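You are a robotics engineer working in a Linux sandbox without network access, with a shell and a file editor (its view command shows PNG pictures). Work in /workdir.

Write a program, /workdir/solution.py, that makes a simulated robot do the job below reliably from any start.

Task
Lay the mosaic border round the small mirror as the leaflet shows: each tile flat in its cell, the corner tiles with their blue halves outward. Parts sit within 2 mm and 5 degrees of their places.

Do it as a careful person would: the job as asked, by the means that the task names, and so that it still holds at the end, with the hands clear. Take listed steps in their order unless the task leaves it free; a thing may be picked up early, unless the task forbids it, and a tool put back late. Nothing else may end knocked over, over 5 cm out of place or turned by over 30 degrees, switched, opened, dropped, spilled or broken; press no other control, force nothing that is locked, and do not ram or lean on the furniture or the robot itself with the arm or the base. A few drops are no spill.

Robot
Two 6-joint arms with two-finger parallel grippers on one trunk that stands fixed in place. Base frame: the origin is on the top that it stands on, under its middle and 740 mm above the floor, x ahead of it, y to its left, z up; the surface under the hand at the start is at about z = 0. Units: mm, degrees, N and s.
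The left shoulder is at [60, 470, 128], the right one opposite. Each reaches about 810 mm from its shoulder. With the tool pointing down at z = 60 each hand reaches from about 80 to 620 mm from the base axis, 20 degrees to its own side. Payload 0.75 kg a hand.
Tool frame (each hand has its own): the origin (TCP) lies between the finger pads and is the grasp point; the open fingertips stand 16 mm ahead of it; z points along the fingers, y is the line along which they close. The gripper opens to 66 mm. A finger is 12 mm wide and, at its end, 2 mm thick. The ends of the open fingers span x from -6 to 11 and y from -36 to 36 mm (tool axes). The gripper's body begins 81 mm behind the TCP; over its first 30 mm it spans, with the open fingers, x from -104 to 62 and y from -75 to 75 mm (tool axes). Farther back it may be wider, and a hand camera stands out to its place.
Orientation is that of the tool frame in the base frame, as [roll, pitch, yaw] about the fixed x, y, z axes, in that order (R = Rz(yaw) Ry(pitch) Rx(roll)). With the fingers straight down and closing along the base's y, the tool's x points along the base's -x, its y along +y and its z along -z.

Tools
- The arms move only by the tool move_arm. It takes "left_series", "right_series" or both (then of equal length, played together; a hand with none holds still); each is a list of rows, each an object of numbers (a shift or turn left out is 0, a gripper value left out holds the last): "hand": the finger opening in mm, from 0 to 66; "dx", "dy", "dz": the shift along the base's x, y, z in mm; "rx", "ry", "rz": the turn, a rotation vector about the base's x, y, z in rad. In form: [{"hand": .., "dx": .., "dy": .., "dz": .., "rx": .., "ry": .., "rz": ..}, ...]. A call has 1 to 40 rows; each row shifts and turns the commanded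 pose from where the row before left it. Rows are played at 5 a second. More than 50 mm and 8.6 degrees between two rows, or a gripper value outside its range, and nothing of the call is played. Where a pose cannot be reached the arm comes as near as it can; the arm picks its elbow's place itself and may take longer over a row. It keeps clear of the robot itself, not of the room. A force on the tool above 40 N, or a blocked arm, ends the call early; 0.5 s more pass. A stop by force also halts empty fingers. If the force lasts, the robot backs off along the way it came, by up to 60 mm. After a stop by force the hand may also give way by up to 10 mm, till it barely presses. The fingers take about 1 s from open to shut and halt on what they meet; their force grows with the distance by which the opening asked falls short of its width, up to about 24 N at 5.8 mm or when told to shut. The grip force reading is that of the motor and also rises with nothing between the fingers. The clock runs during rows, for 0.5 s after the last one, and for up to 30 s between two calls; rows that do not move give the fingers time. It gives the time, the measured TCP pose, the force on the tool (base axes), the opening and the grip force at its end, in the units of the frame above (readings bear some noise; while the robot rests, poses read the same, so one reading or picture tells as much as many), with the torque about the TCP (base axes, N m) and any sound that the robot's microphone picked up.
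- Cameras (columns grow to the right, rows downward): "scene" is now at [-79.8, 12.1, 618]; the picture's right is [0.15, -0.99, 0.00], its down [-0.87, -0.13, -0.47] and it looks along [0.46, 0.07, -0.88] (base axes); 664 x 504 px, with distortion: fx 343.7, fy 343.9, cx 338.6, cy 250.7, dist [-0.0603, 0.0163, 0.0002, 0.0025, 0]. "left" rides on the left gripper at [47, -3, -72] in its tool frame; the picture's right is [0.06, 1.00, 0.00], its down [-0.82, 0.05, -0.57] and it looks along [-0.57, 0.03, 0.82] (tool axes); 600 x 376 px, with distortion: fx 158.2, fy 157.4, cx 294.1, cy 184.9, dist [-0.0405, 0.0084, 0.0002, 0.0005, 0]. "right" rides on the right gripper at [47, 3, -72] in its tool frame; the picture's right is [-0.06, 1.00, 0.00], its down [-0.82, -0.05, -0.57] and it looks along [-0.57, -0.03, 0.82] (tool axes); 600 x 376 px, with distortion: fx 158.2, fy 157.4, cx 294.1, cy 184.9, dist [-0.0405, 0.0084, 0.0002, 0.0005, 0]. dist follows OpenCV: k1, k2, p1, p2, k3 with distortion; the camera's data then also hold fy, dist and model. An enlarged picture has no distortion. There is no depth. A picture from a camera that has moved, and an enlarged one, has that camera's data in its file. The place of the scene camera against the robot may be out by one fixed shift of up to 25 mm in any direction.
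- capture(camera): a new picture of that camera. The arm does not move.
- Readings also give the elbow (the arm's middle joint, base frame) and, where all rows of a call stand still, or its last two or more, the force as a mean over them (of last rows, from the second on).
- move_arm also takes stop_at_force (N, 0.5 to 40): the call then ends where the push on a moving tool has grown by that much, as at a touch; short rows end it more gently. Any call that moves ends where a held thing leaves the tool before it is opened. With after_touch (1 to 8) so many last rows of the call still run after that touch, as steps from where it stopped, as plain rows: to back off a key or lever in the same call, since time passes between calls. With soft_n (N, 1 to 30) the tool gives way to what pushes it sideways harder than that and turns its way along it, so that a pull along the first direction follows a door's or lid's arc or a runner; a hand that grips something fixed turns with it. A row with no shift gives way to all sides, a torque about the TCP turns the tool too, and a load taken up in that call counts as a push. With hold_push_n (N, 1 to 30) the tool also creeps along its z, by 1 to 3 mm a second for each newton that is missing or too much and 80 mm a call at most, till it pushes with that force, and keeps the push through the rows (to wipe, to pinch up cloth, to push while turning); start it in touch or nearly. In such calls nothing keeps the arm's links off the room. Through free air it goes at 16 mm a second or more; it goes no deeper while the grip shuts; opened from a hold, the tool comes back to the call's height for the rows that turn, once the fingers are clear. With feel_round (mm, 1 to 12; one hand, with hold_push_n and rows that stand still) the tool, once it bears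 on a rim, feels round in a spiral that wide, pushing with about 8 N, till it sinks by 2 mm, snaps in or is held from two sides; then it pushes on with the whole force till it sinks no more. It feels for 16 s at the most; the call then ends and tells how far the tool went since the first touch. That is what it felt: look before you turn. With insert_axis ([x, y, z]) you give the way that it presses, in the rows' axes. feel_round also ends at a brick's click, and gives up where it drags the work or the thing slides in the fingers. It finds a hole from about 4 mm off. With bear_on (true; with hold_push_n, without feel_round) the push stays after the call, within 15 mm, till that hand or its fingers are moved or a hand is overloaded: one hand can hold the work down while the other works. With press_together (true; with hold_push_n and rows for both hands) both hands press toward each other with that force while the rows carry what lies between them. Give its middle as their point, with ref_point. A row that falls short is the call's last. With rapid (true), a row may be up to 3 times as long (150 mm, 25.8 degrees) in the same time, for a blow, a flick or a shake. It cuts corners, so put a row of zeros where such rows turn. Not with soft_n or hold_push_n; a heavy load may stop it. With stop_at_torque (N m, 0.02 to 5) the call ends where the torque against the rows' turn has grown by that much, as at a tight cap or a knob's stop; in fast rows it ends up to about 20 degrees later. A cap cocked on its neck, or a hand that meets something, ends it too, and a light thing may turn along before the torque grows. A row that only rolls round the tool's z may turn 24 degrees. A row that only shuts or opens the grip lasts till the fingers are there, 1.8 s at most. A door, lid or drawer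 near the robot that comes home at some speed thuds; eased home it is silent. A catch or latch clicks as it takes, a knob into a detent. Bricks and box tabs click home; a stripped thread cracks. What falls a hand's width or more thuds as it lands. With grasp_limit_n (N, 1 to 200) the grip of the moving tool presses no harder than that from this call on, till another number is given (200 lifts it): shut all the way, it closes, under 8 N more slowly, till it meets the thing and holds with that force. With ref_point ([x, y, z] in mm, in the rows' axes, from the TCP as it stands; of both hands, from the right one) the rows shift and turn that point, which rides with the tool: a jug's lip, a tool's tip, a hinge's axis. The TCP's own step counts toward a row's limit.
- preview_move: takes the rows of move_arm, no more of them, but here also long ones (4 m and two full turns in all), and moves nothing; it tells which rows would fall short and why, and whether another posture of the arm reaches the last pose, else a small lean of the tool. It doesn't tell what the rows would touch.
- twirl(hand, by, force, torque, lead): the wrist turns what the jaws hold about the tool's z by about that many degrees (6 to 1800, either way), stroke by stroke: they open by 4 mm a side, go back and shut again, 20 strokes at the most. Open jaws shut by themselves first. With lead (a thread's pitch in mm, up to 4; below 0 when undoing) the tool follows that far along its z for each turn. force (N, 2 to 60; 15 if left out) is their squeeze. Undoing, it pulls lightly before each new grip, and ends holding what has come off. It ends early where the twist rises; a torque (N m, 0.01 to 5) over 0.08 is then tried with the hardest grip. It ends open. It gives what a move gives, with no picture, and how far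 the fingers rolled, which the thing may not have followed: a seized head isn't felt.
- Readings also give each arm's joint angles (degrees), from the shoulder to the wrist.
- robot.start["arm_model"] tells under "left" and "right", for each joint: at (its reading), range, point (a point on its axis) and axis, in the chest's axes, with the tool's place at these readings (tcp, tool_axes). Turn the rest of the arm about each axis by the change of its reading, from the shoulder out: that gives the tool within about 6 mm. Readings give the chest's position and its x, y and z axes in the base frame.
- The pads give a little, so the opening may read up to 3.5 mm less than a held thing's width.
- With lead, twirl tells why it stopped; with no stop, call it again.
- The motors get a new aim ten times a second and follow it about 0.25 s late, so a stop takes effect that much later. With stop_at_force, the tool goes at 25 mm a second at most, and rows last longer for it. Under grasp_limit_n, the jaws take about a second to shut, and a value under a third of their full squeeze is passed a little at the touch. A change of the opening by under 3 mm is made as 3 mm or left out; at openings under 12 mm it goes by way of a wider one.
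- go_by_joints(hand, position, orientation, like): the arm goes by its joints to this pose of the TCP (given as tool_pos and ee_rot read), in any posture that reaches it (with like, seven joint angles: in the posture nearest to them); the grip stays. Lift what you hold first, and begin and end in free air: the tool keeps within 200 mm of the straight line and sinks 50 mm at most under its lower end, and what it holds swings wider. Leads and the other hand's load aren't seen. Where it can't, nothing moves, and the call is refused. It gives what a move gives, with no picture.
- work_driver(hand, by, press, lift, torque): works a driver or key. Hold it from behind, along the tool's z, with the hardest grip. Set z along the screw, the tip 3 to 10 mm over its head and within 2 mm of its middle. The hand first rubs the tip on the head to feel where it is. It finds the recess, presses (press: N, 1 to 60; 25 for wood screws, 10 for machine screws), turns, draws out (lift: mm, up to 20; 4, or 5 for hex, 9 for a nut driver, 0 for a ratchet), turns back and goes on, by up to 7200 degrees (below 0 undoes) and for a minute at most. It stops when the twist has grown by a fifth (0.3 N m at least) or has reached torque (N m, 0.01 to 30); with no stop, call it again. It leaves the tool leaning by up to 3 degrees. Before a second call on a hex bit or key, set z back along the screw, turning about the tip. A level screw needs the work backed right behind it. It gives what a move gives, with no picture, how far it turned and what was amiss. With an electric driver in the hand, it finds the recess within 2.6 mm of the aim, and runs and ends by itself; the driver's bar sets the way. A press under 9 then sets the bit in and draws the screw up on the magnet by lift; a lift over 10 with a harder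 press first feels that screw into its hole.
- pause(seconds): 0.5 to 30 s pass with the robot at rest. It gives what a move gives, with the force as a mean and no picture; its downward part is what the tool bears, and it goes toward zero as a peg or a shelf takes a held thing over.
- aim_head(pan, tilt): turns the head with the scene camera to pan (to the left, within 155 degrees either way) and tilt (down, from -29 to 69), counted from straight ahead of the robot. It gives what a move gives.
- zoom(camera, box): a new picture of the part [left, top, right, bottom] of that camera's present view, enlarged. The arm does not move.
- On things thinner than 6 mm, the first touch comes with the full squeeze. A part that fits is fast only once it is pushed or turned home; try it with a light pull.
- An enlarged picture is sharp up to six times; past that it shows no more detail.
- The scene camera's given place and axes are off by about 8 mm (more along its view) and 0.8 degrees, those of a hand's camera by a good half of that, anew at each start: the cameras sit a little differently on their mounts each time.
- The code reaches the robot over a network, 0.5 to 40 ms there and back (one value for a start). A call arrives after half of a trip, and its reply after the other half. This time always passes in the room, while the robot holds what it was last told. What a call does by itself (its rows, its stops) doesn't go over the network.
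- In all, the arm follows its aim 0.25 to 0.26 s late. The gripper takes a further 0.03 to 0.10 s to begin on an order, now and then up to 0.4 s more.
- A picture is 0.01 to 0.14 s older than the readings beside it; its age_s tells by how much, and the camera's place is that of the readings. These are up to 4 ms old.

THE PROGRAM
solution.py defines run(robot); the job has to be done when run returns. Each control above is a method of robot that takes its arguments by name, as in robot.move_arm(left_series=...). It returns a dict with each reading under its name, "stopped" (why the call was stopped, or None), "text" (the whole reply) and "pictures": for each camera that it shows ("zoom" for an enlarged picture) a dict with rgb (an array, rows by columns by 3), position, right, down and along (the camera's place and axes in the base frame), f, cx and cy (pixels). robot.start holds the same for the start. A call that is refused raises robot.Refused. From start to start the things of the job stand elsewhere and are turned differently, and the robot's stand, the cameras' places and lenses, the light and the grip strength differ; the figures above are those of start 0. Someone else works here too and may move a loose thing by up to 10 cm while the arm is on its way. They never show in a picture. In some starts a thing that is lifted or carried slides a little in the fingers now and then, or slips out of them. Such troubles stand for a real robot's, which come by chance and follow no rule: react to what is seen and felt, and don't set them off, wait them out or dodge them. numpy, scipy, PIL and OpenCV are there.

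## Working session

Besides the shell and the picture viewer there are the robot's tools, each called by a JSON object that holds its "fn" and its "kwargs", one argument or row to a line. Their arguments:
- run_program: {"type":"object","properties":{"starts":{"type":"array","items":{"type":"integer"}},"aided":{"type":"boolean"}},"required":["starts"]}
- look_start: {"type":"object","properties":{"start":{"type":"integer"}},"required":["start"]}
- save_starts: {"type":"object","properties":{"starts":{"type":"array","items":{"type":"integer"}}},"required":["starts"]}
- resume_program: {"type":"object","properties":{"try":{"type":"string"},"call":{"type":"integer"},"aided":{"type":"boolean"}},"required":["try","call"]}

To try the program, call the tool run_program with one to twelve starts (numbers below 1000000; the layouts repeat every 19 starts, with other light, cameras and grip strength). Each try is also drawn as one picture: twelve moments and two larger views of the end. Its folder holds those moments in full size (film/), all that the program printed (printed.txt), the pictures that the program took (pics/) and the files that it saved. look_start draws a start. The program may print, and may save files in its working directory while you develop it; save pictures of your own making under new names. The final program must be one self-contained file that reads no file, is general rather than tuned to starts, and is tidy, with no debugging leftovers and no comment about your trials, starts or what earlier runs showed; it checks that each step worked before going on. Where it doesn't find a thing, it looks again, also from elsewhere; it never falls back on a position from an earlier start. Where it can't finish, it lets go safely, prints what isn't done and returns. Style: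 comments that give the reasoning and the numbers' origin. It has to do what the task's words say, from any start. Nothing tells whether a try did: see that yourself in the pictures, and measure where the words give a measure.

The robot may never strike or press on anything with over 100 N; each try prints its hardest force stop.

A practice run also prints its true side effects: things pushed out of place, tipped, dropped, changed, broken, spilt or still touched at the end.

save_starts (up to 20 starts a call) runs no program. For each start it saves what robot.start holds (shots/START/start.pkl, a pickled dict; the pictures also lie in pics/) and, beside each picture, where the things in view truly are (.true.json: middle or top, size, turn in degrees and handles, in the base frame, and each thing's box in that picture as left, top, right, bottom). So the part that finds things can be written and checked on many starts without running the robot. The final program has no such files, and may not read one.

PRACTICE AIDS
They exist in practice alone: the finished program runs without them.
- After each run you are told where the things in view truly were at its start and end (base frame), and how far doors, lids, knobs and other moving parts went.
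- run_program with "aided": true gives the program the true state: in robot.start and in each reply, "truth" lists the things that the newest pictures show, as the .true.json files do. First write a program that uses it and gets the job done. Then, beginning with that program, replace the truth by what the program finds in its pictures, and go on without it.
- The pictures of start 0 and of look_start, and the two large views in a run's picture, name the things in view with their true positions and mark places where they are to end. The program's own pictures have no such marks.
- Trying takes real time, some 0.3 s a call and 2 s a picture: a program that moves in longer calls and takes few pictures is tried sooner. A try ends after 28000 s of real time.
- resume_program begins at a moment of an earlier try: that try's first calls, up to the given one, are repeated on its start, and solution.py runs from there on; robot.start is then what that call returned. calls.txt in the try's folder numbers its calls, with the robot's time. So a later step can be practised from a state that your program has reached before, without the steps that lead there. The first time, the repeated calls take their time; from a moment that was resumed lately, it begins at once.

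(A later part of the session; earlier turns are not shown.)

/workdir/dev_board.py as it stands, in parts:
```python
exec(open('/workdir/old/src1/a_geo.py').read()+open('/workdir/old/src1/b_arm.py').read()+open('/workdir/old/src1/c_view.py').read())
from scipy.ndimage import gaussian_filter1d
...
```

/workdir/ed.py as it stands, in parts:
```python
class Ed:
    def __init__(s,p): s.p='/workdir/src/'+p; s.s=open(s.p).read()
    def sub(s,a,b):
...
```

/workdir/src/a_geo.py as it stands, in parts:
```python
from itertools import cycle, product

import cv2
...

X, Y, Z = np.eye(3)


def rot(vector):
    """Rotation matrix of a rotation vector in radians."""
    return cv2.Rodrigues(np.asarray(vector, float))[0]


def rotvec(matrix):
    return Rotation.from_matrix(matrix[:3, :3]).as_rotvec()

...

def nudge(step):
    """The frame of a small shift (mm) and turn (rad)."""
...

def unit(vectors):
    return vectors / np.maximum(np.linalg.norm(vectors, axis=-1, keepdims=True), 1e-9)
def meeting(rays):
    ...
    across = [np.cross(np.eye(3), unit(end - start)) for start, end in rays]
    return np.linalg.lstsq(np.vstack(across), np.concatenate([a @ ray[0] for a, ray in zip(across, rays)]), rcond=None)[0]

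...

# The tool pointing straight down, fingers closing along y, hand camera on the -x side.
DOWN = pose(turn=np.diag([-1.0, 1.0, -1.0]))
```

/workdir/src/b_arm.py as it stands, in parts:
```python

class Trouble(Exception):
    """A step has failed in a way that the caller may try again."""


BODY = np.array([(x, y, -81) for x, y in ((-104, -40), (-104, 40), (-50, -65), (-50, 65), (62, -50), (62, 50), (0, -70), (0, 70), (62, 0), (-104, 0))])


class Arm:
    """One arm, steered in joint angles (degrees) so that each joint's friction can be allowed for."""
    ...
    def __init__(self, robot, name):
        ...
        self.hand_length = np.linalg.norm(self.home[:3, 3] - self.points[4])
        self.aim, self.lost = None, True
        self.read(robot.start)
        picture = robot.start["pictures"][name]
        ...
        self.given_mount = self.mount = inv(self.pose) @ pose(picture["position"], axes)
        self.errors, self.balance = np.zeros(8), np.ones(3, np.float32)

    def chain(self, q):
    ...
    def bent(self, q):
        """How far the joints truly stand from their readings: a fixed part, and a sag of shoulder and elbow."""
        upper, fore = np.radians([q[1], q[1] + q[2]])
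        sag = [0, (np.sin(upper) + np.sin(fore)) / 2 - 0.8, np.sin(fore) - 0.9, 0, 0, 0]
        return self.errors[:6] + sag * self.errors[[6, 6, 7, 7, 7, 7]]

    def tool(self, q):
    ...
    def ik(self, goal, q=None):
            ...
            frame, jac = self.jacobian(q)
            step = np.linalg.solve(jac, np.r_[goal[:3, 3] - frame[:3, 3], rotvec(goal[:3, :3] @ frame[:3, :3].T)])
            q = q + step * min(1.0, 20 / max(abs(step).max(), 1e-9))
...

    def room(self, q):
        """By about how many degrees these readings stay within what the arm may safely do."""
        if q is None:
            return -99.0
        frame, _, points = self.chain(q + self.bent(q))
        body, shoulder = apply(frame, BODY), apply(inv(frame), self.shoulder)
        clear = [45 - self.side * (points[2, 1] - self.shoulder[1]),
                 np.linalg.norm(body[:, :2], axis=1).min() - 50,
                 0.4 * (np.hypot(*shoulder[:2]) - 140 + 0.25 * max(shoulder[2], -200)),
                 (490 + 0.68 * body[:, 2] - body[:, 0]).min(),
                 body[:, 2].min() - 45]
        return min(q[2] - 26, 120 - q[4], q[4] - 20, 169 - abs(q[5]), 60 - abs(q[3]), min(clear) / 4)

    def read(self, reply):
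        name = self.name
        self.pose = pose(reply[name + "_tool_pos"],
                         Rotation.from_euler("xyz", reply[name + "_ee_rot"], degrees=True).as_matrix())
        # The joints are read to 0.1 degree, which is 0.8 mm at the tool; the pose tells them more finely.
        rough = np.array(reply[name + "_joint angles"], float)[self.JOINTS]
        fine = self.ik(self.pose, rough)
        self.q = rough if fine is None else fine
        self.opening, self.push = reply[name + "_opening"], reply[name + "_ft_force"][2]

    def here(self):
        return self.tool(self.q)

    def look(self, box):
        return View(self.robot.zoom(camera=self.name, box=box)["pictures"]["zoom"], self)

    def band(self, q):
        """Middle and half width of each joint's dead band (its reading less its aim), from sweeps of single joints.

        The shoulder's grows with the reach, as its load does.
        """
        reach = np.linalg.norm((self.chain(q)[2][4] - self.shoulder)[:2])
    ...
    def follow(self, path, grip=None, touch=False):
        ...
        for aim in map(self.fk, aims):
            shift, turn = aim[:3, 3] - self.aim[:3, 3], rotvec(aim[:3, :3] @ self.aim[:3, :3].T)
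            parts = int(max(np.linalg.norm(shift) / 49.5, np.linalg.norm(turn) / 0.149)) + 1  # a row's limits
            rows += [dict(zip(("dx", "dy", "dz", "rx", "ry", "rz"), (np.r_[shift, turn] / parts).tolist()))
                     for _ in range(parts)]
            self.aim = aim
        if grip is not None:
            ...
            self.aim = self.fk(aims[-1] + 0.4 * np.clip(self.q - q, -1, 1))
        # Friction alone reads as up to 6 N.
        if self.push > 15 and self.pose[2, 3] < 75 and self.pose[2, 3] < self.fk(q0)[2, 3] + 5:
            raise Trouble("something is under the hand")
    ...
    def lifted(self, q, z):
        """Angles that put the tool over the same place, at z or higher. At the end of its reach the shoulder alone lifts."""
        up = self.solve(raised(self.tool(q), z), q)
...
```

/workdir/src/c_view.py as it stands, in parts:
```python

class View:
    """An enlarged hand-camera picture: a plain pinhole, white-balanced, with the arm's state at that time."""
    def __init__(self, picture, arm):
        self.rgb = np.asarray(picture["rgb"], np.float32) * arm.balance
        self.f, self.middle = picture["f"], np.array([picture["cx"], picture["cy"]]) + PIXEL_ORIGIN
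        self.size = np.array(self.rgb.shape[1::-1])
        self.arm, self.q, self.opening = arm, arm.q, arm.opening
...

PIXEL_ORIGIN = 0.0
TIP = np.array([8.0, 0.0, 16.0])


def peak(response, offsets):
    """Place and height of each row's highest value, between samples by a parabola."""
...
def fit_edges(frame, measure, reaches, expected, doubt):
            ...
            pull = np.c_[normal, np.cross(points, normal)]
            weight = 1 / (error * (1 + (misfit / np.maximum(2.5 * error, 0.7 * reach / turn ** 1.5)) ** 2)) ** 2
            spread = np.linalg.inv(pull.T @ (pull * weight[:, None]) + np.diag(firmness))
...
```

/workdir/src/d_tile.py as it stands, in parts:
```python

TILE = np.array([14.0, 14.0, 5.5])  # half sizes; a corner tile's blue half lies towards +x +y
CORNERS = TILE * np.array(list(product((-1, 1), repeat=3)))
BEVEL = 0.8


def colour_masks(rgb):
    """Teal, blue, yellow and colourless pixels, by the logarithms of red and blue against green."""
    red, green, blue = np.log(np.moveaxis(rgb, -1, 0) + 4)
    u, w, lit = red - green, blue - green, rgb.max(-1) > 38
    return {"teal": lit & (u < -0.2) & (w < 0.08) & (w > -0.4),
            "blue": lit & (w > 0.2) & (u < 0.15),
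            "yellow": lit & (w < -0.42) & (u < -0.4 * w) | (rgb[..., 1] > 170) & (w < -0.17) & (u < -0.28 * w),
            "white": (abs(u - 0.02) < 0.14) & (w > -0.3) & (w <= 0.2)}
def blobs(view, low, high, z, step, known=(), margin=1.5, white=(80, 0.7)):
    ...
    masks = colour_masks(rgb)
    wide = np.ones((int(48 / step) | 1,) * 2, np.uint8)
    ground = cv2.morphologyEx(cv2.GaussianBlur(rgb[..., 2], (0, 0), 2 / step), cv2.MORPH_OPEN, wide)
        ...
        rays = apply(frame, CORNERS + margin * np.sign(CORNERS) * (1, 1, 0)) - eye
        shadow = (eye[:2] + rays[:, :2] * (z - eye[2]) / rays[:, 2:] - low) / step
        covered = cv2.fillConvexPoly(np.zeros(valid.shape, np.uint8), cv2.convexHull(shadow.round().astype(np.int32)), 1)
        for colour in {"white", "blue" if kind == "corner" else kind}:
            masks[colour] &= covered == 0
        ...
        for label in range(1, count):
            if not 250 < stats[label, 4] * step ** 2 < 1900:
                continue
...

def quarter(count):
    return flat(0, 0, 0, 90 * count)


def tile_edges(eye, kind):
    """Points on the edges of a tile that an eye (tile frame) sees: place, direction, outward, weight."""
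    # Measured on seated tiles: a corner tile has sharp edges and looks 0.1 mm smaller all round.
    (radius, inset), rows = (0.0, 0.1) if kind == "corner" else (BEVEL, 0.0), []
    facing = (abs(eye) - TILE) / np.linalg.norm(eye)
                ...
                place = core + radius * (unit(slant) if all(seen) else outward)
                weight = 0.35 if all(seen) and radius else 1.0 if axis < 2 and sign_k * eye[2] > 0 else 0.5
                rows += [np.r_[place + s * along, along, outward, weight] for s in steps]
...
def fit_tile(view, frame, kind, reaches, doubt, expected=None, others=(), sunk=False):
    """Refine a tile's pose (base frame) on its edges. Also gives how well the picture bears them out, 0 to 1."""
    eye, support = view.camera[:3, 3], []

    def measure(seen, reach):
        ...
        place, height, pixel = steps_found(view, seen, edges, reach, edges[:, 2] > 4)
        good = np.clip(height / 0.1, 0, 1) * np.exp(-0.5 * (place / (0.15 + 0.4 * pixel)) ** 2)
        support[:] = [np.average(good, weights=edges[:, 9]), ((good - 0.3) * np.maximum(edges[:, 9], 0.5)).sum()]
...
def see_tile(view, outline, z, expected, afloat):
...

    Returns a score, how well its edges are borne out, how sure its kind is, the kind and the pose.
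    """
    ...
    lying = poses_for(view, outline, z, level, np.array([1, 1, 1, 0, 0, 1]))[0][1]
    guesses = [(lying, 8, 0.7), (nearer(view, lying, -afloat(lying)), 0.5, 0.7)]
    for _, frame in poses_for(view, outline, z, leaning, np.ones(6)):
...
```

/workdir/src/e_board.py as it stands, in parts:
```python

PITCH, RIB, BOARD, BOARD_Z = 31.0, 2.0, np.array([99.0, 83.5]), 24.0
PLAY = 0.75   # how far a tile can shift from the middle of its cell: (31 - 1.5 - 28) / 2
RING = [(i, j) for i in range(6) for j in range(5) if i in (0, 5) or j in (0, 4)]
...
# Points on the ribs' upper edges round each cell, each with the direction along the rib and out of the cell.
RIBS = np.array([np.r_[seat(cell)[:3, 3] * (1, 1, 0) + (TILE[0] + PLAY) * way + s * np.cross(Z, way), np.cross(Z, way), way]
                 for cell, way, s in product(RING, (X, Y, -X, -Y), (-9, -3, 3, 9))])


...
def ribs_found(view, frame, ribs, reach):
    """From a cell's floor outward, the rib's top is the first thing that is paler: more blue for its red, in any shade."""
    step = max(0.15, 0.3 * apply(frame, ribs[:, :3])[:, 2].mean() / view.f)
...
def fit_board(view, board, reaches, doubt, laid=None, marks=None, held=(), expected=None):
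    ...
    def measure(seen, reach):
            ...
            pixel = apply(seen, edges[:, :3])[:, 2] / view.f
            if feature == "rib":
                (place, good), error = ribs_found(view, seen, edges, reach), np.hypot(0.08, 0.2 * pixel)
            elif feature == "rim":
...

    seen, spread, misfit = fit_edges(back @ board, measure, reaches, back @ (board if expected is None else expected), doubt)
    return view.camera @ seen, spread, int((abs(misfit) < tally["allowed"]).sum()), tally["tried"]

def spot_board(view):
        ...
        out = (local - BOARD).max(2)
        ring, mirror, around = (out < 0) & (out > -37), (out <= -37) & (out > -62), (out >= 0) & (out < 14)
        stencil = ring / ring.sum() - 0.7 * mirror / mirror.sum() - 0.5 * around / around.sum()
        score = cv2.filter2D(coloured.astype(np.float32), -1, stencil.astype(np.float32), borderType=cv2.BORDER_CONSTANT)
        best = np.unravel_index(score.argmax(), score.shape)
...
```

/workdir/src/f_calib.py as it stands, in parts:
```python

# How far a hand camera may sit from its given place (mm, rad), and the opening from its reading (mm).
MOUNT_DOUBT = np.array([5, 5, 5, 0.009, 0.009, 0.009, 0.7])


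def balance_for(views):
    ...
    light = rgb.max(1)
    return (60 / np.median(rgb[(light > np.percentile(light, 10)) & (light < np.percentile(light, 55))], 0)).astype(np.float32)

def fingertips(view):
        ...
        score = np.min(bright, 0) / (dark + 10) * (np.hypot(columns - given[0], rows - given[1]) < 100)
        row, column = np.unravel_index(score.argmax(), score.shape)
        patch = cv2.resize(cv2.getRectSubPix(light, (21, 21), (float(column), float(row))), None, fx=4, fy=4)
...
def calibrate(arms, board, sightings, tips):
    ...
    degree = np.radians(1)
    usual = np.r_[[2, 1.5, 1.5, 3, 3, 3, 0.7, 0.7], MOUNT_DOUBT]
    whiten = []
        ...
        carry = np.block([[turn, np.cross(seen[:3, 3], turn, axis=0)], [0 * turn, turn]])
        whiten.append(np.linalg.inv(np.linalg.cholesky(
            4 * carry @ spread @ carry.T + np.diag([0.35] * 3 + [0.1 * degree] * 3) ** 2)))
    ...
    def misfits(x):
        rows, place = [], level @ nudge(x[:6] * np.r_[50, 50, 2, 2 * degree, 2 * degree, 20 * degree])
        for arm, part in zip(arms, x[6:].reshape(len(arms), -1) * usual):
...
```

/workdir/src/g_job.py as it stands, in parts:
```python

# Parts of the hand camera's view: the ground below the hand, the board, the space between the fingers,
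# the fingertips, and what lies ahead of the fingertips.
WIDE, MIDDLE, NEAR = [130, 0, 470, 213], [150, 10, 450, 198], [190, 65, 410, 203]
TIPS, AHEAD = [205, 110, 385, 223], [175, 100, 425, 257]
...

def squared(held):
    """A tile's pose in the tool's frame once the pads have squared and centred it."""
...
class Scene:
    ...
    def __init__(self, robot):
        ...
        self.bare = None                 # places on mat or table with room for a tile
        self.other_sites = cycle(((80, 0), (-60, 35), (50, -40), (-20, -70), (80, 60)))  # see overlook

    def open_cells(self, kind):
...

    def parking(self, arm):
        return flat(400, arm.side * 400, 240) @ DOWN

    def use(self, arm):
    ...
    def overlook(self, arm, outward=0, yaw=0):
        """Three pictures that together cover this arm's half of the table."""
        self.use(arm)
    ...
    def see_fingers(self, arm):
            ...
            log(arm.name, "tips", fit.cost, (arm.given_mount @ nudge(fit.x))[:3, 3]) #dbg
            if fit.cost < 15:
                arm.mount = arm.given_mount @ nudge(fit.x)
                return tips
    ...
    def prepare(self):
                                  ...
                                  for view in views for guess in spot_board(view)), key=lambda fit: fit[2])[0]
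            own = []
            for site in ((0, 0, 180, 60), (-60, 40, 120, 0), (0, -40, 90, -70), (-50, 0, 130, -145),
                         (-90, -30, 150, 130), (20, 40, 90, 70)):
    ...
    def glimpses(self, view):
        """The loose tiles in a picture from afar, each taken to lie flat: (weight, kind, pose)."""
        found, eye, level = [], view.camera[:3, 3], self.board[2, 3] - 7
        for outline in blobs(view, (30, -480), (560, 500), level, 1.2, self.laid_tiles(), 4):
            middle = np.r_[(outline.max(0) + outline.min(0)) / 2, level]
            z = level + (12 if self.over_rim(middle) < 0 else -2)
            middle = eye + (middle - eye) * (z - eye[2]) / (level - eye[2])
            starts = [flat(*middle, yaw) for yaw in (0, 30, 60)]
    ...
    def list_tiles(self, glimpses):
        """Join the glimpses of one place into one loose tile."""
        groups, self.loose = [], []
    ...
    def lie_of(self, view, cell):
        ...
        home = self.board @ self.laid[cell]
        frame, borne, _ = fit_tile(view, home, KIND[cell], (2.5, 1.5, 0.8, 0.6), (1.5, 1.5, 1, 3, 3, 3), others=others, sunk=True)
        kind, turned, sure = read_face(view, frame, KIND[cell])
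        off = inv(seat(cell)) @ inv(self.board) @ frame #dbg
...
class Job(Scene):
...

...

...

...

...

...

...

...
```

```bash
cd /workdir && cat > /tmp/e1.py <<'EOF'
import sys; sys.path.insert(0,'/workdir')
from ed import Ed
with Ed('a_geo.py') as e:
    e.sub('from itertools import cycle, product\n','''"""Lay the mosaic border round the small mirror, in the leaflet's pattern and order.

A cell leaves its tile 0.75 mm of play, while the arms' readings are off by millimetres and degrees. So the work is
guided by enlarged pictures from the hand cameras:

1. Pictures of the fingertips, and of the board from many sides, tell each arm's joint errors and its camera's place.
2. A survey lists the loose tiles. Each is looked at again from near by before it is taken, as it may have been moved.
   One that leans, or that can't be laid from any grasp that reaches it, is set down flat and taken anew.
3. Over the cell, one picture shows both the held tile and the cell's ribs. The wrist corrects till they match, and
   the shoulder lowers the tile.
4. Two more pictures tell whether the tile is seated; if it isn't, it is laid again. At the end all are looked over.

Lengths are in mm and angles in degrees, but rotation vectors are in radians. A pose or frame is a 4 x 4 matrix.
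The hand's sizes are from the robot's description. Sizes and colours of tiles, board and mat are measured in
enlarged pictures.
"""
from itertools import cycle, product
''')
    e.sub('''X, Y, Z = np.eye(3)

''','''X, Y, Z = np.eye(3)


class Trouble(Exception):
    """A step has failed in a way that the caller may try again."""


# ---------------------------------------------------------------------------------------------------------- Geometry

''')
    e.sub('''

class Trouble(Exception):
    """A step has failed in a way that the caller may try again."""
''','') if False else None
    e.s=e.s[:e.s.rindex('\n\nclass Trouble')]
    e.sub('''def nudge(step):''','''def quarter(count):
    return flat(0, 0, 0, 90 * count)


def nudge(step):''')
    e.sub('''def unit(vectors):''','''def offset(a, b):
    """Shift and turn that lead from frame a to frame b, in the axes in which both are given."""
    return np.r_[b[:3, 3] - a[:3, 3], rotvec(b[:3, :3] @ a[:3, :3].T)]


def unit(vectors):''')
    e.sub('''    return np.linalg.lstsq(np.vstack(across), np.concatenate([a @ ray[0] for a, ray in zip(across, rays)]), rcond=None)[0]''',
'''    sides = [matrix @ ray[0] for matrix, ray in zip(across, rays)]
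    return np.linalg.lstsq(np.vstack(across), np.concatenate(sides), rcond=None)[0]''')
    e.sub('''

# The tool pointing straight down, fingers closing along y, hand camera on the -x side.
DOWN = pose(turn=np.diag([-1.0, 1.0, -1.0]))
''','')
with Ed('b_arm.py') as e:
    e.between('BODY = np.array','class Arm:','''# -------------------------------------------------------------------------------------------------------------- Arms

# The tool pointing straight down, fingers closing along y, hand camera on the -x side.
DOWN = pose(turn=np.diag([-1.0, 1.0, -1.0]))
# The outline of the gripper's body where it begins, and the corner of a fingertip that the camera sees (tool frame).
BODY = np.array([(x, side * y, -81) for side in (-1, 1)
                 for x, y in ((-104, 0), (-104, 40), (-50, 65), (0, 70), (62, 50), (62, 0))])
TIP = np.array([8.0, 0.0, 16.0])


def as_row(step):
    return dict(zip(("dx", "dy", "dz", "rx", "ry", "rz"), step.tolist()))


''')
    e.sub('''        self.aim, self.lost = None, True
''','''        self.aim, self.lost = None, True  # the commanded pose, and whether it is known only roughly
''')
    e.sub('''        self.errors, self.balance = np.zeros(8), np.ones(3, np.float32)
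''','''        self.errors = np.zeros(8)               # see bent
        self.balance = np.ones(3, np.float32)  # the camera's colour gains
''')
    e.sub('self.errors = np.zeros(8)               #','self.errors = np.zeros(8)              #')
    e.sub('''        """How far the joints truly stand from their readings: a fixed part, and a sag of shoulder and elbow."""
''','''        """How far the joints truly stand from their readings: a fixed part, and a sag of shoulder and elbow.

        The sag goes with the links' levers, counted from their values over the middle of the mat (0.8 and 0.9).
        """
''')
    e.sub('''            step = np.linalg.solve(jac, np.r_[goal[:3, 3] - frame[:3, 3], rotvec(goal[:3, :3] @ frame[:3, :3].T)])''',
          '''            step = np.linalg.solve(jac, offset(frame, goal))''')
    e.between('    def room(self, q):','    def read(self','''    def room(self, q):
        """By about how many degrees these readings stay within what the arm may safely do; 4 mm count as one."""
        if q is None:
            return -99.0
        frame, _, points = self.chain(q + self.bent(q))
        body, shoulder = apply(frame, BODY), apply(inv(frame), self.shoulder)
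        # The wall beside the table is some 70 mm outside the shoulder, where the elbow would meet it.
        wall = 45 - self.side * (points[2, 1] - self.shoulder[1])
        # The robot's own body, roughly as preview_move tells it: the trunk, and the shoulder in a cone round the hand.
        trunk = np.linalg.norm(body[:, :2], axis=1).min() - 50
        own = 0.4 * (np.hypot(*shoulder[:2]) - 140 + 0.25 * max(shoulder[2], -200))
        # The leaflet stands behind the mat, 490 mm out or more, and leans back by 34 degrees.
        leaflet = (490 + 0.68 * body[:, 2] - body[:, 0]).min()
        tiles = body[:, 2].min() - 45  # laid tiles reach up to 33 mm
        # The wrist stays 6 degrees inside its ranges, and elbow and wrist well off straight, where they get unsteady.
        return min(120 - q[4], 169 - abs(q[5]), 60 - abs(q[3]), q[2] - 26, q[4] - 20,
                   min(wall, trunk, own, leaflet, tiles) / 4)

    def can_pass(self, frames):
        """Whether the robot itself finds the way through these poses clear: near its body, room is only a guide."""
        stations = [self.solve(frame) for frame in frames]
        if min(map(self.room, stations)) < -3:
            return False
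        path = [self.aim] + [self.fk(q) for q in self.line(self.q, stations[0])[:-1:3] + stations]
        rows = [as_row(offset(a, b)) for a, b in zip(path, path[1:])]
        return "fall short" not in self.robot.preview_move(**{self.name + "_series": rows})["text"]

''')
    e.sub('''        """Middle and half width of each joint's dead band (its reading less its aim), from sweeps of single joints.

        The shoulder's grows with the reach, as its load does.
''','''        """Middle and half width of each joint's dead band: its reading less its aim, as it is swept to and fro.

        The shoulder's grows with the reach, as its load does.
''')
    e.sub('''            shift, turn = aim[:3, 3] - self.aim[:3, 3], rotvec(aim[:3, :3] @ self.aim[:3, :3].T)
            parts = int(max(np.linalg.norm(shift) / 49.5, np.linalg.norm(turn) / 0.149)) + 1  # a row's limits
            rows += [dict(zip(("dx", "dy", "dz", "rx", "ry", "rz"), (np.r_[shift, turn] / parts).tolist()))
                     for _ in range(parts)]
''','''            step = offset(self.aim, aim)
            parts = int(max(np.linalg.norm(step[:3]) / 49.5, np.linalg.norm(step[3:]) / 0.149)) + 1  # a row's limits
            rows += [as_row(step / parts) for _ in range(parts)]
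''')
    e.sub('''        # Friction alone reads as up to 6 N.
''','''        # Upward, friction alone reads as up to 6 N; well over that, low down and not rising, the hand bears on something.
''') if False else None
    e.sub('''        # Friction alone reads as up to 6 N.
''','''        # Friction alone reads as up to 6 N upward. Much more, with the hand low and not rising, is a real push.
''')
    e.sub('''        """Angles that put the tool over the same place, at z or higher. At the end of its reach the shoulder alone lifts."""''',
          '''        """Angles that put the tool over the same place, at z or higher. At full reach the shoulder alone lifts."""''')
with Ed('c_view.py') as e:
    e.sub('class View:','''# ---------------------------------------------------------------------------------------------------------- Pictures

class View:''')
    e.sub(' + PIXEL_ORIGIN\n','\n')
    e.sub('''PIXEL_ORIGIN = 0.0
TIP = np.array([8.0, 0.0, 16.0])


''','')
    e.sub('''            weight = 1 / (error''','''            # Points far off count ever less, down to a scale of 2.5 errors, so that false edges drop out.
            weight = 1 / (error''')
with Ed('d_tile.py') as e:
    e.sub('''TILE = np.array([14.0''','''# ------------------------------------------------------------------------------------------------------------- Tiles

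TILE = np.array([14.0''')
    e.sub('BEVEL = 0.8\n','BEVEL = 0.8  # the radius of a plain tile\'s edges\n')
    e.sub('''    """Teal, blue, yellow and colourless pixels, by the logarithms of red and blue against green."""
''','''    """Teal, blue, yellow and colourless pixels, by the logarithms of red and blue against green.

    These ratios don't change with shade. The limits lie between the tiles' colours, the grey mat and the wood,
    which has u near -0.6 w. Yellow that glare has paled is told from wood by its brightness.
    """
''')
    e.sub('''    wide = np.ones((int(48 / step)''','''    # White must also stand out from the ground, which is what is left when all things narrower than 48 mm are gone.
    wide = np.ones((int(48 / step)''')
    e.sub('''        shadow = (eye[:2] + rays[:, :2] * (z - eye[2]) / rays[:, 2:] - low) / step
        covered = cv2.fillConvexPoly(np.zeros(valid.shape, np.uint8), cv2.convexHull(shadow.round().astype(np.int32)), 1)
''','''        shadow = np.int32(np.rint((eye[:2] + rays[:, :2] * (z - eye[2]) / rays[:, 2:] - low) / step))
        covered = cv2.fillConvexPoly(np.zeros(valid.shape, np.uint8), cv2.convexHull(shadow), 1)
''')
    e.sub('''            if not 250 < stats''','''            # A face has 784 mm2; a tile may be partly in shade, or show two of its sides too.
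            if not 250 < stats''')
    e.sub('''def quarter(count):
    return flat(0, 0, 0, 90 * count)


''','')
    e.sub('''    # Measured on seated tiles: a corner tile has sharp edges and looks 0.1 mm smaller all round.
''','''    # A corner tile has sharp edges, which look 0.1 mm farther in than rounded ones.
''')
    e.sub('''                weight = 0.35 if''','''                # The upper face's edges are the clearest, but a rounded edge between two faces seen is blurred.
                weight = 0.35 if''')
    e.sub('''    """Refine a tile's pose (base frame) on its edges. Also gives how well the picture bears them out, 0 to 1."""
''','''    """Refine a tile's pose (base frame) on its edges, less those hidden by others or, if it is sunk, by its cell.

    Also gives how well the picture bears the edges out (0 to 1), and a score that grows with their number too.
    """
''')
    e.sub('''        good = np.clip(height''','''        # An edge counts in full from a change of a tenth in colour, and if it is within half a pixel of its place.
        good = np.clip(height''')
    e.sub('''    Returns a score, how well''','''    afloat tells how far a pose is over the ground.
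    Returns a score, how well''')
    e.sub('''    guesses = [(lying, 8, 0.7)''','''    # Each guess comes with how far it may move in height (mm) and in tilt (degrees).
    guesses = [(lying, 8, 0.7)''')
with Ed('e_board.py') as e:
    e.between('PITCH, RIB, BOARD','PLAY =','''# ------------------------------------------------------------------------------------------------------------- Board

BOARD = np.array([99.0, 83.5])  # half sizes
BOARD_Z = 24.0  # the height of the ribs' top when the board lies on the mat
PITCH = 31.0    # from cell to cell
RIB = 2.0       # the height of the ribs between the cells; they are 1.5 mm wide
''')
    e.sub('PLAY = 0.75   #','PLAY = 0.75     #')
    e.sub('''RIBS = np.array([np.r_[seat(cell)[:3, 3] * (1, 1, 0) + (TILE[0] + PLAY) * way + s * np.cross(Z, way), np.cross(Z, way), way]
''','''RIBS = np.array([np.r_[seat(cell)[:3, 3] * (1, 1, 0) + (TILE[0] + PLAY) * way + s * np.cross(Z, way),
                       np.cross(Z, way), way]
''')
    e.sub('''"""From a cell's floor outward, the rib's top is the first thing that is paler: more blue for its red, in any shade."""''',
          '''"""From a cell's floor outward, the rib's top is the first paler thing: its blue is 0.7 of its red, not 0.5."""''')
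    e.sub('''    seen, spread, misfit = fit_edges(back @ board, measure, reaches, back @ (board if expected is None else expected), doubt)
''','''    expected = board if expected is None else expected
    seen, spread, misfit = fit_edges(back @ board, measure, reaches, back @ expected, doubt)
''')
    e.sub('''            if feature == "rib":
                (place''','''            # Errors are a share of a pixel, plus how well the feature's place on the board is known.
            if feature == "rib":
                (place''')
    e.sub('''        ring, mirror, around =''','''        # Rim and cells together are 37 mm wide.
        ring, mirror, around =''')
    e.sub('''        score = cv2.filter2D(coloured.astype(np.float32), -1, stencil.astype(np.float32), borderType=cv2.BORDER_CONSTANT)''',
          '''        score = cv2.filter2D(np.float32(coloured), -1, np.float32(stencil), borderType=cv2.BORDER_CONSTANT)''')
with Ed('f_calib.py') as e:
    e.sub('''# How far a hand camera may sit from its given place (mm, rad), and the opening from its reading (mm).
MOUNT_DOUBT = np.array([5, 5, 5, 0.009, 0.009, 0.009, 0.7])
''','''# ------------------------------------------------------------------------------------------------------- Calibration

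# How far a hand camera may sit from its given place (5 mm and half a degree, by the robot's description),
# and the opening from its reading (mm).
MOUNT_DOUBT = np.array([5, 5, 5, 0.009, 0.009, 0.009, 0.7])
# The same for the six joints and the two sags (degrees): together they put the hand 2 to 6 degrees off.
JOINT_DOUBT = np.array([2, 1.5, 1.5, 3, 3, 3, 0.7, 0.7])
''')
    e.sub('''    return (60 / np.median(rgb[(light > np.percentile(light, 10)) & (light < np.percentile(light, 55))], 0)).astype(np.float32)''',
'''    low, high = np.percentile(light, (10, 55))
    return np.float32(60 / np.median(rgb[(light > low) & (light < high)], 0))''')
    e.sub('''        row, column = np.unravel''','''        # Within 100 pixels of where the given mount has it; then the wedge's very point, on a patch enlarged 4 times.
        row, column = np.unravel''')
    e.sub("usual = np.r_[[2, 1.5, 1.5, 3, 3, 3, 0.7, 0.7], MOUNT_DOUBT]","usual = np.r_[JOINT_DOUBT, MOUNT_DOUBT]")
    e.sub('''        whiten.append(np.linalg.inv''','''        # Neighbouring edge points err alike, so a fit's own error is doubled; the arm adds 0.35 mm and 0.1 degree.
        whiten.append(np.linalg.inv''')
    e.sub('''        rows, place = [], level''','''        # The board may be anywhere, but lies within about 2 mm and 2 degrees of flat on the mat.
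        rows, place = [], level''')
EOF
python3 /tmp/e1.py && cat src/a_geo.py | sed -n 15,60p; tail -12 src/a_geo.py
```

```text
def tilt_of(frame):
    return np.degrees(np.arccos(np.clip(abs(frame[2, 2]), 0, 1)))


def wrap(angle, period=360.0):
    return (angle + period / 2) % period - period / 2


# The tool pointing straight down, fingers closing along y, hand camera on the -x side.
DOWN = pose(turn=np.diag([-1.0, 1.0, -1.0]))Traceback (most recent call last):
  File "/tmp/e1.py", line 40, in <module>
        e.sub('''def nudge(step):''','''def quarter(count):
        ~~~~~^^^^^^^^^^^^^^^^^^^^^^^^^^^^^^^^^^^^^^^^^^^^^^
        return flat(0, 0, 0, 90 * count)
        ^^^^^^^^^^^^^^^^^^^^^^^^^^^^^^^^
    
    
    
    
    def nudge(step):''')
    ^^^^^^^^^^^^^^^^^^^^
  File "/workdir/ed.py", line 4, in sub
    assert s.s.count(a)==1,(s.s.count(a),a)
           ^^^^^^^^^^^^^^^
AssertionError: (0, 'def nudge(step):')
```

```bash
cd /workdir && head -8 src/b_arm.py | cut -c1-80; python3 - <<'E'
s=open('/tmp/e1.py').read()
s=s.replace("    e.s=e.s[:e.s.rindex('\\n\\nclass Trouble')]\n","")
s=s.replace("e.between('BODY = np.array','class Arm:',","e.between('class Trouble(Exception)','class Arm:',")
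open('/tmp/e1.py','w').write(s)
E
python3 /tmp/e1.py && sed -n 15,50p src/a_geo.py; tail -5 src/a_geo.py; head -24 src/b_arm.py
```

```text
class Trouble(Exception):
    """A step has failed in a way that the caller may try again."""


BODY = np.array([(x, y, -81) for x, y in ((-104, -40), (-104, 40), (-50, -65), (

enlarged pictures.
"""
from itertools import cycle, product

import cv2
import numpy as np
from scipy.ndimage import gaussian_filter1d
from scipy.optimize import least_squares
from scipy.spatial.transform import Rotation

X, Y, Z = np.eye(3)


class Trouble(Exception):
    """A step has failed in a way that the caller may try again."""


# ---------------------------------------------------------------------------------------------------------- Geometry


def rot(vector):
    """Rotation matrix of a rotation vector in radians."""
    return cv2.Rodrigues(np.asarray(vector, float))[0]


def rotvec(matrix):
    return Rotation.from_matrix(matrix[:3, :3]).as_rotvec()


def pose(place=(0, 0, 0), turn=np.eye(3)):
    frame = np.eye(4)
    frame[:3, :3], frame[:3, 3] = turn, place
    return frame


def flat(x, y, z, yaw=0.0):
    return np.degrees(np.arccos(np.clip(abs(frame[2, 2]), 0, 1)))


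def wrap(angle, period=360.0):
    return (angle + period / 2) % period - period / 2


# -------------------------------------------------------------------------------------------------------------- Arms

# The tool pointing straight down, fingers closing along y, hand camera on the -x side.
DOWN = pose(turn=np.diag([-1.0, 1.0, -1.0]))
# The outline of the gripper's body where it begins, and the corner of a fingertip that the camera sees (tool frame).
BODY = np.array([(x, side * y, -81) for side in (-1, 1)
                 for x, y in ((-104, 0), (-104, 40), (-50, 65), (0, 70), (62, 50), (62, 0))])
TIP = np.array([8.0, 0.0, 16.0])


def as_row(step):
    return dict(zip(("dx", "dy", "dz", "rx", "ry", "rz"), step.tolist()))


class Arm:
    """One arm, steered in joint angles (degrees) so that each joint's friction can be allowed for."""

    JOINTS = [0, 1, 3, 4, 5, 6]  # the third of the seven readings is a joint that this arm lacks

    def __init__(self, robot, name):
        self.robot, self.name = robot, name
        self.side = 1 if name == "left" else -1
```

```bash
cd /workdir && cat > /tmp/e2.py <<'EOF'
import sys; sys.path.insert(0,'/workdir')
from ed import Ed
with Ed('g_job.py') as e:
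    e.sub('''# Parts of the hand camera's view: the ground below the hand, the board, the space between the fingers,
# the fingertips, and what lies ahead of the fingertips.
''','''# --------------------------------------------------------------------------------------------------------------- Job

# Parts of the hand camera's view (pixels): the ground below the hand, the board, the space between the fingers,
# the fingertips, and what lies ahead of the fingertips.
''')
    e.sub('''def squared(held):''','''def hover(tool):
    """Where to wait before a grasp. Drawn back along its fingers, the hand sees the tile however it leans."""
    return raised(tool @ pose(Z * -45), CARRY)


def squared(held):''')
    e.sub('''        self.other_sites = cycle(((80, 0), (-60, 35), (50, -40), (-20, -70), (80, 60)))  # see overlook
''','''        self.other_sites = cycle(((80, 0), (-60, 35), (50, -40), (-20, -70), (80, 60)))  # for overlook
''')
    e.sub('''    def parking(self, arm):
''','''    def parking(self, arm):
        """High up beside the mat, out of the other arm's way."""
''')
    e.sub('''        """Three pictures that together cover this arm's half of the table."""''',
          '''        """Three pictures that together cover this arm's half of the table; shifted and turned, from new angles."""''')
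    e.sub('''            if fit.cost < 15:
''','''            # Eight figures are fitted, each good to 0.2 mm: a cost over 15 means that a false corner was taken.
            if fit.cost < 15:
''')
    e.sub('''            own = []
''','''            # Heights and wrist turns differ widely, so that each joint's error shows apart from the others'.
            own = []
''')
    e.sub('''        found, eye, level = [], view.camera[:3, 3], self.board[2, 3] - 7
        for outline in blobs(view, (30, -480), (560, 500), level, 1.2, self.laid_tiles(), 4):
            middle = np.r_[(outline.max(0) + outline.min(0)) / 2, level]
''','''        found, eye, level = [], view.camera[:3, 3], self.board[2, 3] - 7
        for outline in blobs(view, (30, -480), (560, 500), level, 1.2, self.laid_tiles(), 4):
            middle = np.r_[(outline.max(0) + outline.min(0)) / 2, level]
            # A tile's middle is 9 mm under the ribs' top when it lies on the mat, and 5 mm over it on the board.
''')
    e.sub('''        """Join the glimpses of one place into one loose tile."""''',
          '''        """Join the glimpses of one place into one loose tile. Two tiles' middles are at least 28 mm apart."""''')
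    e.sub('''        frame, borne, _ = fit_tile(view, home, KIND[cell], (2.5, 1.5, 0.8, 0.6), (1.5, 1.5, 1, 3, 3, 3), others=others, sunk=True)
''','''        frame, borne, _ = fit_tile(view, home, KIND[cell], (2.5, 1.5, 0.8, 0.6), (1.5, 1.5, 1, 3, 3, 3),
                                   others=others, sunk=True)
''')
    e.sub('''                off = meeting([(eye, apply(lie[0], Z * TILE[2])) for eye, lie in looks]) - apply(seat(cell), Z * TILE[2])
''','''                face = meeting([(eye, apply(lie[0], Z * TILE[2])) for eye, lie in looks])
                off = face - apply(seat(cell), Z * TILE[2])
''')
    e.sub('''                if (right or also_right) and tilt_of''','''                # The limits lie halfway between seated and caught, and inside the 2 mm that the task allows.
                if (right or also_right) and tilt_of''')
    e.sub('''    """The planning and handling."""
''','''    """The planning and handling. Costs are on a scale where 1 is a slight drawback and 3 a second handling."""
''')
    e.between('    def plan(self, tile):','    def resting_place','''    def grasps(self, tile):
        """The ways to take a tile, cheapest first: (cost, arm, grasp, whether to lay it from that grasp)."""
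        ways, failures, onward = [], self.failures(tile), self.onward(tile.kind)
        # After setting down, it still has to be taken at some lean and laid. No tile should go round in circles.
        detour = 3 * (1 + tile.moves) + min(cost + 2.5 * lean_cost(pitch) for (_, _, pitch), cost in onward.items())
        for arm, count, pitch in product(self.arms, range(4), range(-90, 91, 10)):
            grasp = hold(count, pitch)
            tool = tile.frame @ grasp
            # Leaning farther, the gripper's body would come down on the table.
            if tilt_of(tool) > 36 or tool[2, 2] > 0:
                continue
            # The fingers square a tile up only about their own line: one that leans must be set down first.
            rest = min(onward.get((arm, count, pitch), np.inf), detour) if tilt_of(tile.frame) < 12 else detour
            cost = rest + lean_cost(pitch) + 0.2 * (arm is not self.working) + self.effort(arm, tool)
            cost += 3 * np.clip(3 - self.finger_room(tool, tile), 0, 8)
            # After a failure, prefer another side (for the glare), and by all means another lean (for the reach).
            turns = np.degrees([np.linalg.norm(gap(before, tool)[3:]) for other, before in failures if other is arm])
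            ways.append((cost + 2 * np.sum(turns < 40) + 5 * np.sum(turns < 7), arm, grasp, rest < detour))
        return sorted((way for way in ways if way[0] < np.inf), key=lambda way: way[0])

    def plan(self, tile):
        """The cheapest way to take a tile that the arm can really go."""
        for _, arm, grasp, direct in self.grasps(tile):
            self.use(arm)
            log("  plan", arm.name, "%.1f" % _, direct, "tool yaw %.0f tilt %.0f" % (yaw_of(tile.frame @ grasp @ DOWN), tilt_of(tile.frame @ grasp))) #dbg
            if arm.can_pass([hover(tile.frame @ grasp), tile.frame @ grasp]):
                return arm, grasp, direct
            log("  REJECTED") #dbg
        raise Trouble("a tile is out of reach")

''')
    e.sub('''            arm, grasp, direct = self.plan(tile)
            self.use(arm)
            self.failed[-1] = arm, tile.frame @ grasp
            # Drawn back along its fingers, the hand sees the tile between them however it leans.
            arm.travel(raised(tile.frame @ grasp @ pose(Z * -45), CARRY), CARRY, GAPE)
''','''            arm, grasp, direct = self.plan(tile)
            self.failed[-1] = arm, tile.frame @ grasp
            arm.travel(hover(tile.frame @ grasp), CARRY, GAPE)
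''')
    e.sub('''        self.failed.append((None, tile.frame))
''','''        self.failed.append((None, tile.frame))  # taken back once the tile is up
''')
    e.sub('''            arm.grip(GAPE - 6)
''','''            arm.grip(GAPE - 6)
        # A last look, with the fingertips just over the tile.
''')
    e.sub('''                # The hand leans by 25 degrees at most; the tile then tips the rest of the way by itself.
''','''                # The hand leans by 25 degrees at most; the tile then tips the rest of the way by itself.
''')
    e.sub('''        # Measured on seated tiles: they end up 0.5 mm farther to the camera's side than they seemed when held.
''','''        # Between the fingers, a tile looks 0.5 mm farther from the camera's side than it does once it lies free.
''')
    e.sub('''        """Lower the held tile into a pose on the ground and let go of it. Returns where it was let go."""''',
          '''        """Lower the held tile from 10 mm up into a pose on the ground and let go. Returns where that was."""''')
    e.sub('''        return (abs(off) - TILE)[:, :2].max() < PLAY + 0.1''','''        # Its foot must be inside the ribs and down; how level it lies is checked once the fingers are off it.
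        return (abs(off) - TILE)[:, :2].max() < PLAY + 0.1''')
    e.sub('''            off = np.r_[goal[:3, 3] - landing[:3, 3], rotvec(goal[:3, :3] @ landing[:3, :3].T)]
''','''            off = offset(landing, goal)
            # Half of the play is spent here; the rest is left for the way down.
''')
    e.between('    def work(self):','    def withdraw','''    def begin(self):
        for arm in self.arms:
            arm.anchor(arm.solve(self.parking(arm)))
        for attempt in range(3):
            try:
                self.prepare()
                return self.survey()
            except Trouble as trouble:
                log("TROUBLE", trouble) #dbg
                if attempt == 2:
                    raise

    def work(self):
        """Lay tile after tile in the leaflet's order; give up when 20 tries in a row have brought no headway."""
        tile, mishap, most, idle = None, False, 0, 0
        while idle < 20:
            idle = 0 if len(self.laid) > most else idle + 1
            most = max(most, len(self.laid))
            try:
                if mishap:
                    self.recover(tile)
                tile, mishap = None, False
                kind = next((kind for kind in ORDER if self.open_cells(kind)), None)
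                if kind is None:
                    self.review()
                    if len(self.laid) == len(RING):
                        return
                    continue
                tile = self.next_tile(kind)
                log(kind, tile.frame[:3, 3], "call", len(self.robot.log)) #dbg
                if self.pick(tile) and tile.kind == kind:
                    self.lay(tile)
                else:
                    self.set_down(tile)
            except (Trouble, self.robot.Refused, np.linalg.LinAlgError) as trouble:
                print("Trying again:", trouble)
                log("TROUBLE", trouble, "call", len(self.robot.log)) #dbg
                mishap = True
        raise Trouble("no headway")

''')
    e.between('def run(robot):','    missing =','''def run(robot):
    job = Job(robot)
    try:
        job.begin()
        job.work()
    except (Trouble, robot.Refused) as trouble:
        print("Stopped:", trouble)
    finally:
        job.withdraw()
''')
EOF
python3 /tmp/e2.py && ./build.sh final && awk 'length>120 {print FNR": "length}' solution.py; grep -n "log(\|\.mark(\|dbg\|\.near(" solution.py; grep -n -A8 "def withdraw" solution.py
```

```text
1731 solution.py
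480:    red, green, blue = np.log(np.moveaxis(rgb, -1, 0) + 4)
1710:    def withdraw(self):
1711-        """Put a tile that is still held back where it came from, and take the hand clear of the work."""
1712-        for _ in range(3):
1713-            try:
1714-                if self.holding():
1715-                    self.put(self.source)
1716-                return self.use(None)
1717-            except (Trouble, self.robot.Refused) as trouble:
1718-                print("While withdrawing:", trouble)
```

```bash
cd /workdir && ./build.sh && cat > t53.py <<'E'
from t32 import *
import time
rb,job=job_at('021_start32',175);arms={a.name:a for a in job.arms}
first=[d['n'] for d in rb.Z if d['kind']=='tile'][0];cal=[d['n'] for d in rb.L if 'cal' in d][0]
job.map_ground([view(d,arms[d['hand']]) for d in rb.Z if cal<d['n']<first and d['kind']=='survey'][:6])
fr=[d['frame'] for d in rb.Z if d['kind']=='tile' and d['n']>=178][1];print(fr[:3,3],tilt_of(fr))
t=Loose('corner',fr,3);job.loose=[t]
t0=time.time();W=job.grasps(t);print(time.time()-t0)
def pv(**k): print(len(k['left_series']),'rows');return {'text':'every row'}
rb.preview_move=pv
for c,a,g,d in W: 
    a.aim=a.pose
    print('%.1f'%c,a.name,d,"yaw %.0f tilt %.0f"%(yaw_of(fr@g@DOWN),tilt_of(fr@g)),a.can_pass([hover(fr@g),fr@g]))
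E
python3 t53.py
```

```text
1808 solution.py
  mat [285.  55.] [650. 242.] 89.5 top 9.1
[198.73 386.68  14.16] 33.748004880827764
0.12848162651062012
7 rows
9.0 left False yaw -93 tilt 16 True
7 rows
11.3 left False yaw 87 tilt 16 True
7 rows
11.5 left False yaw -92 tilt 26 True
8 rows
13.8 left False yaw 88 tilt 26 True
```

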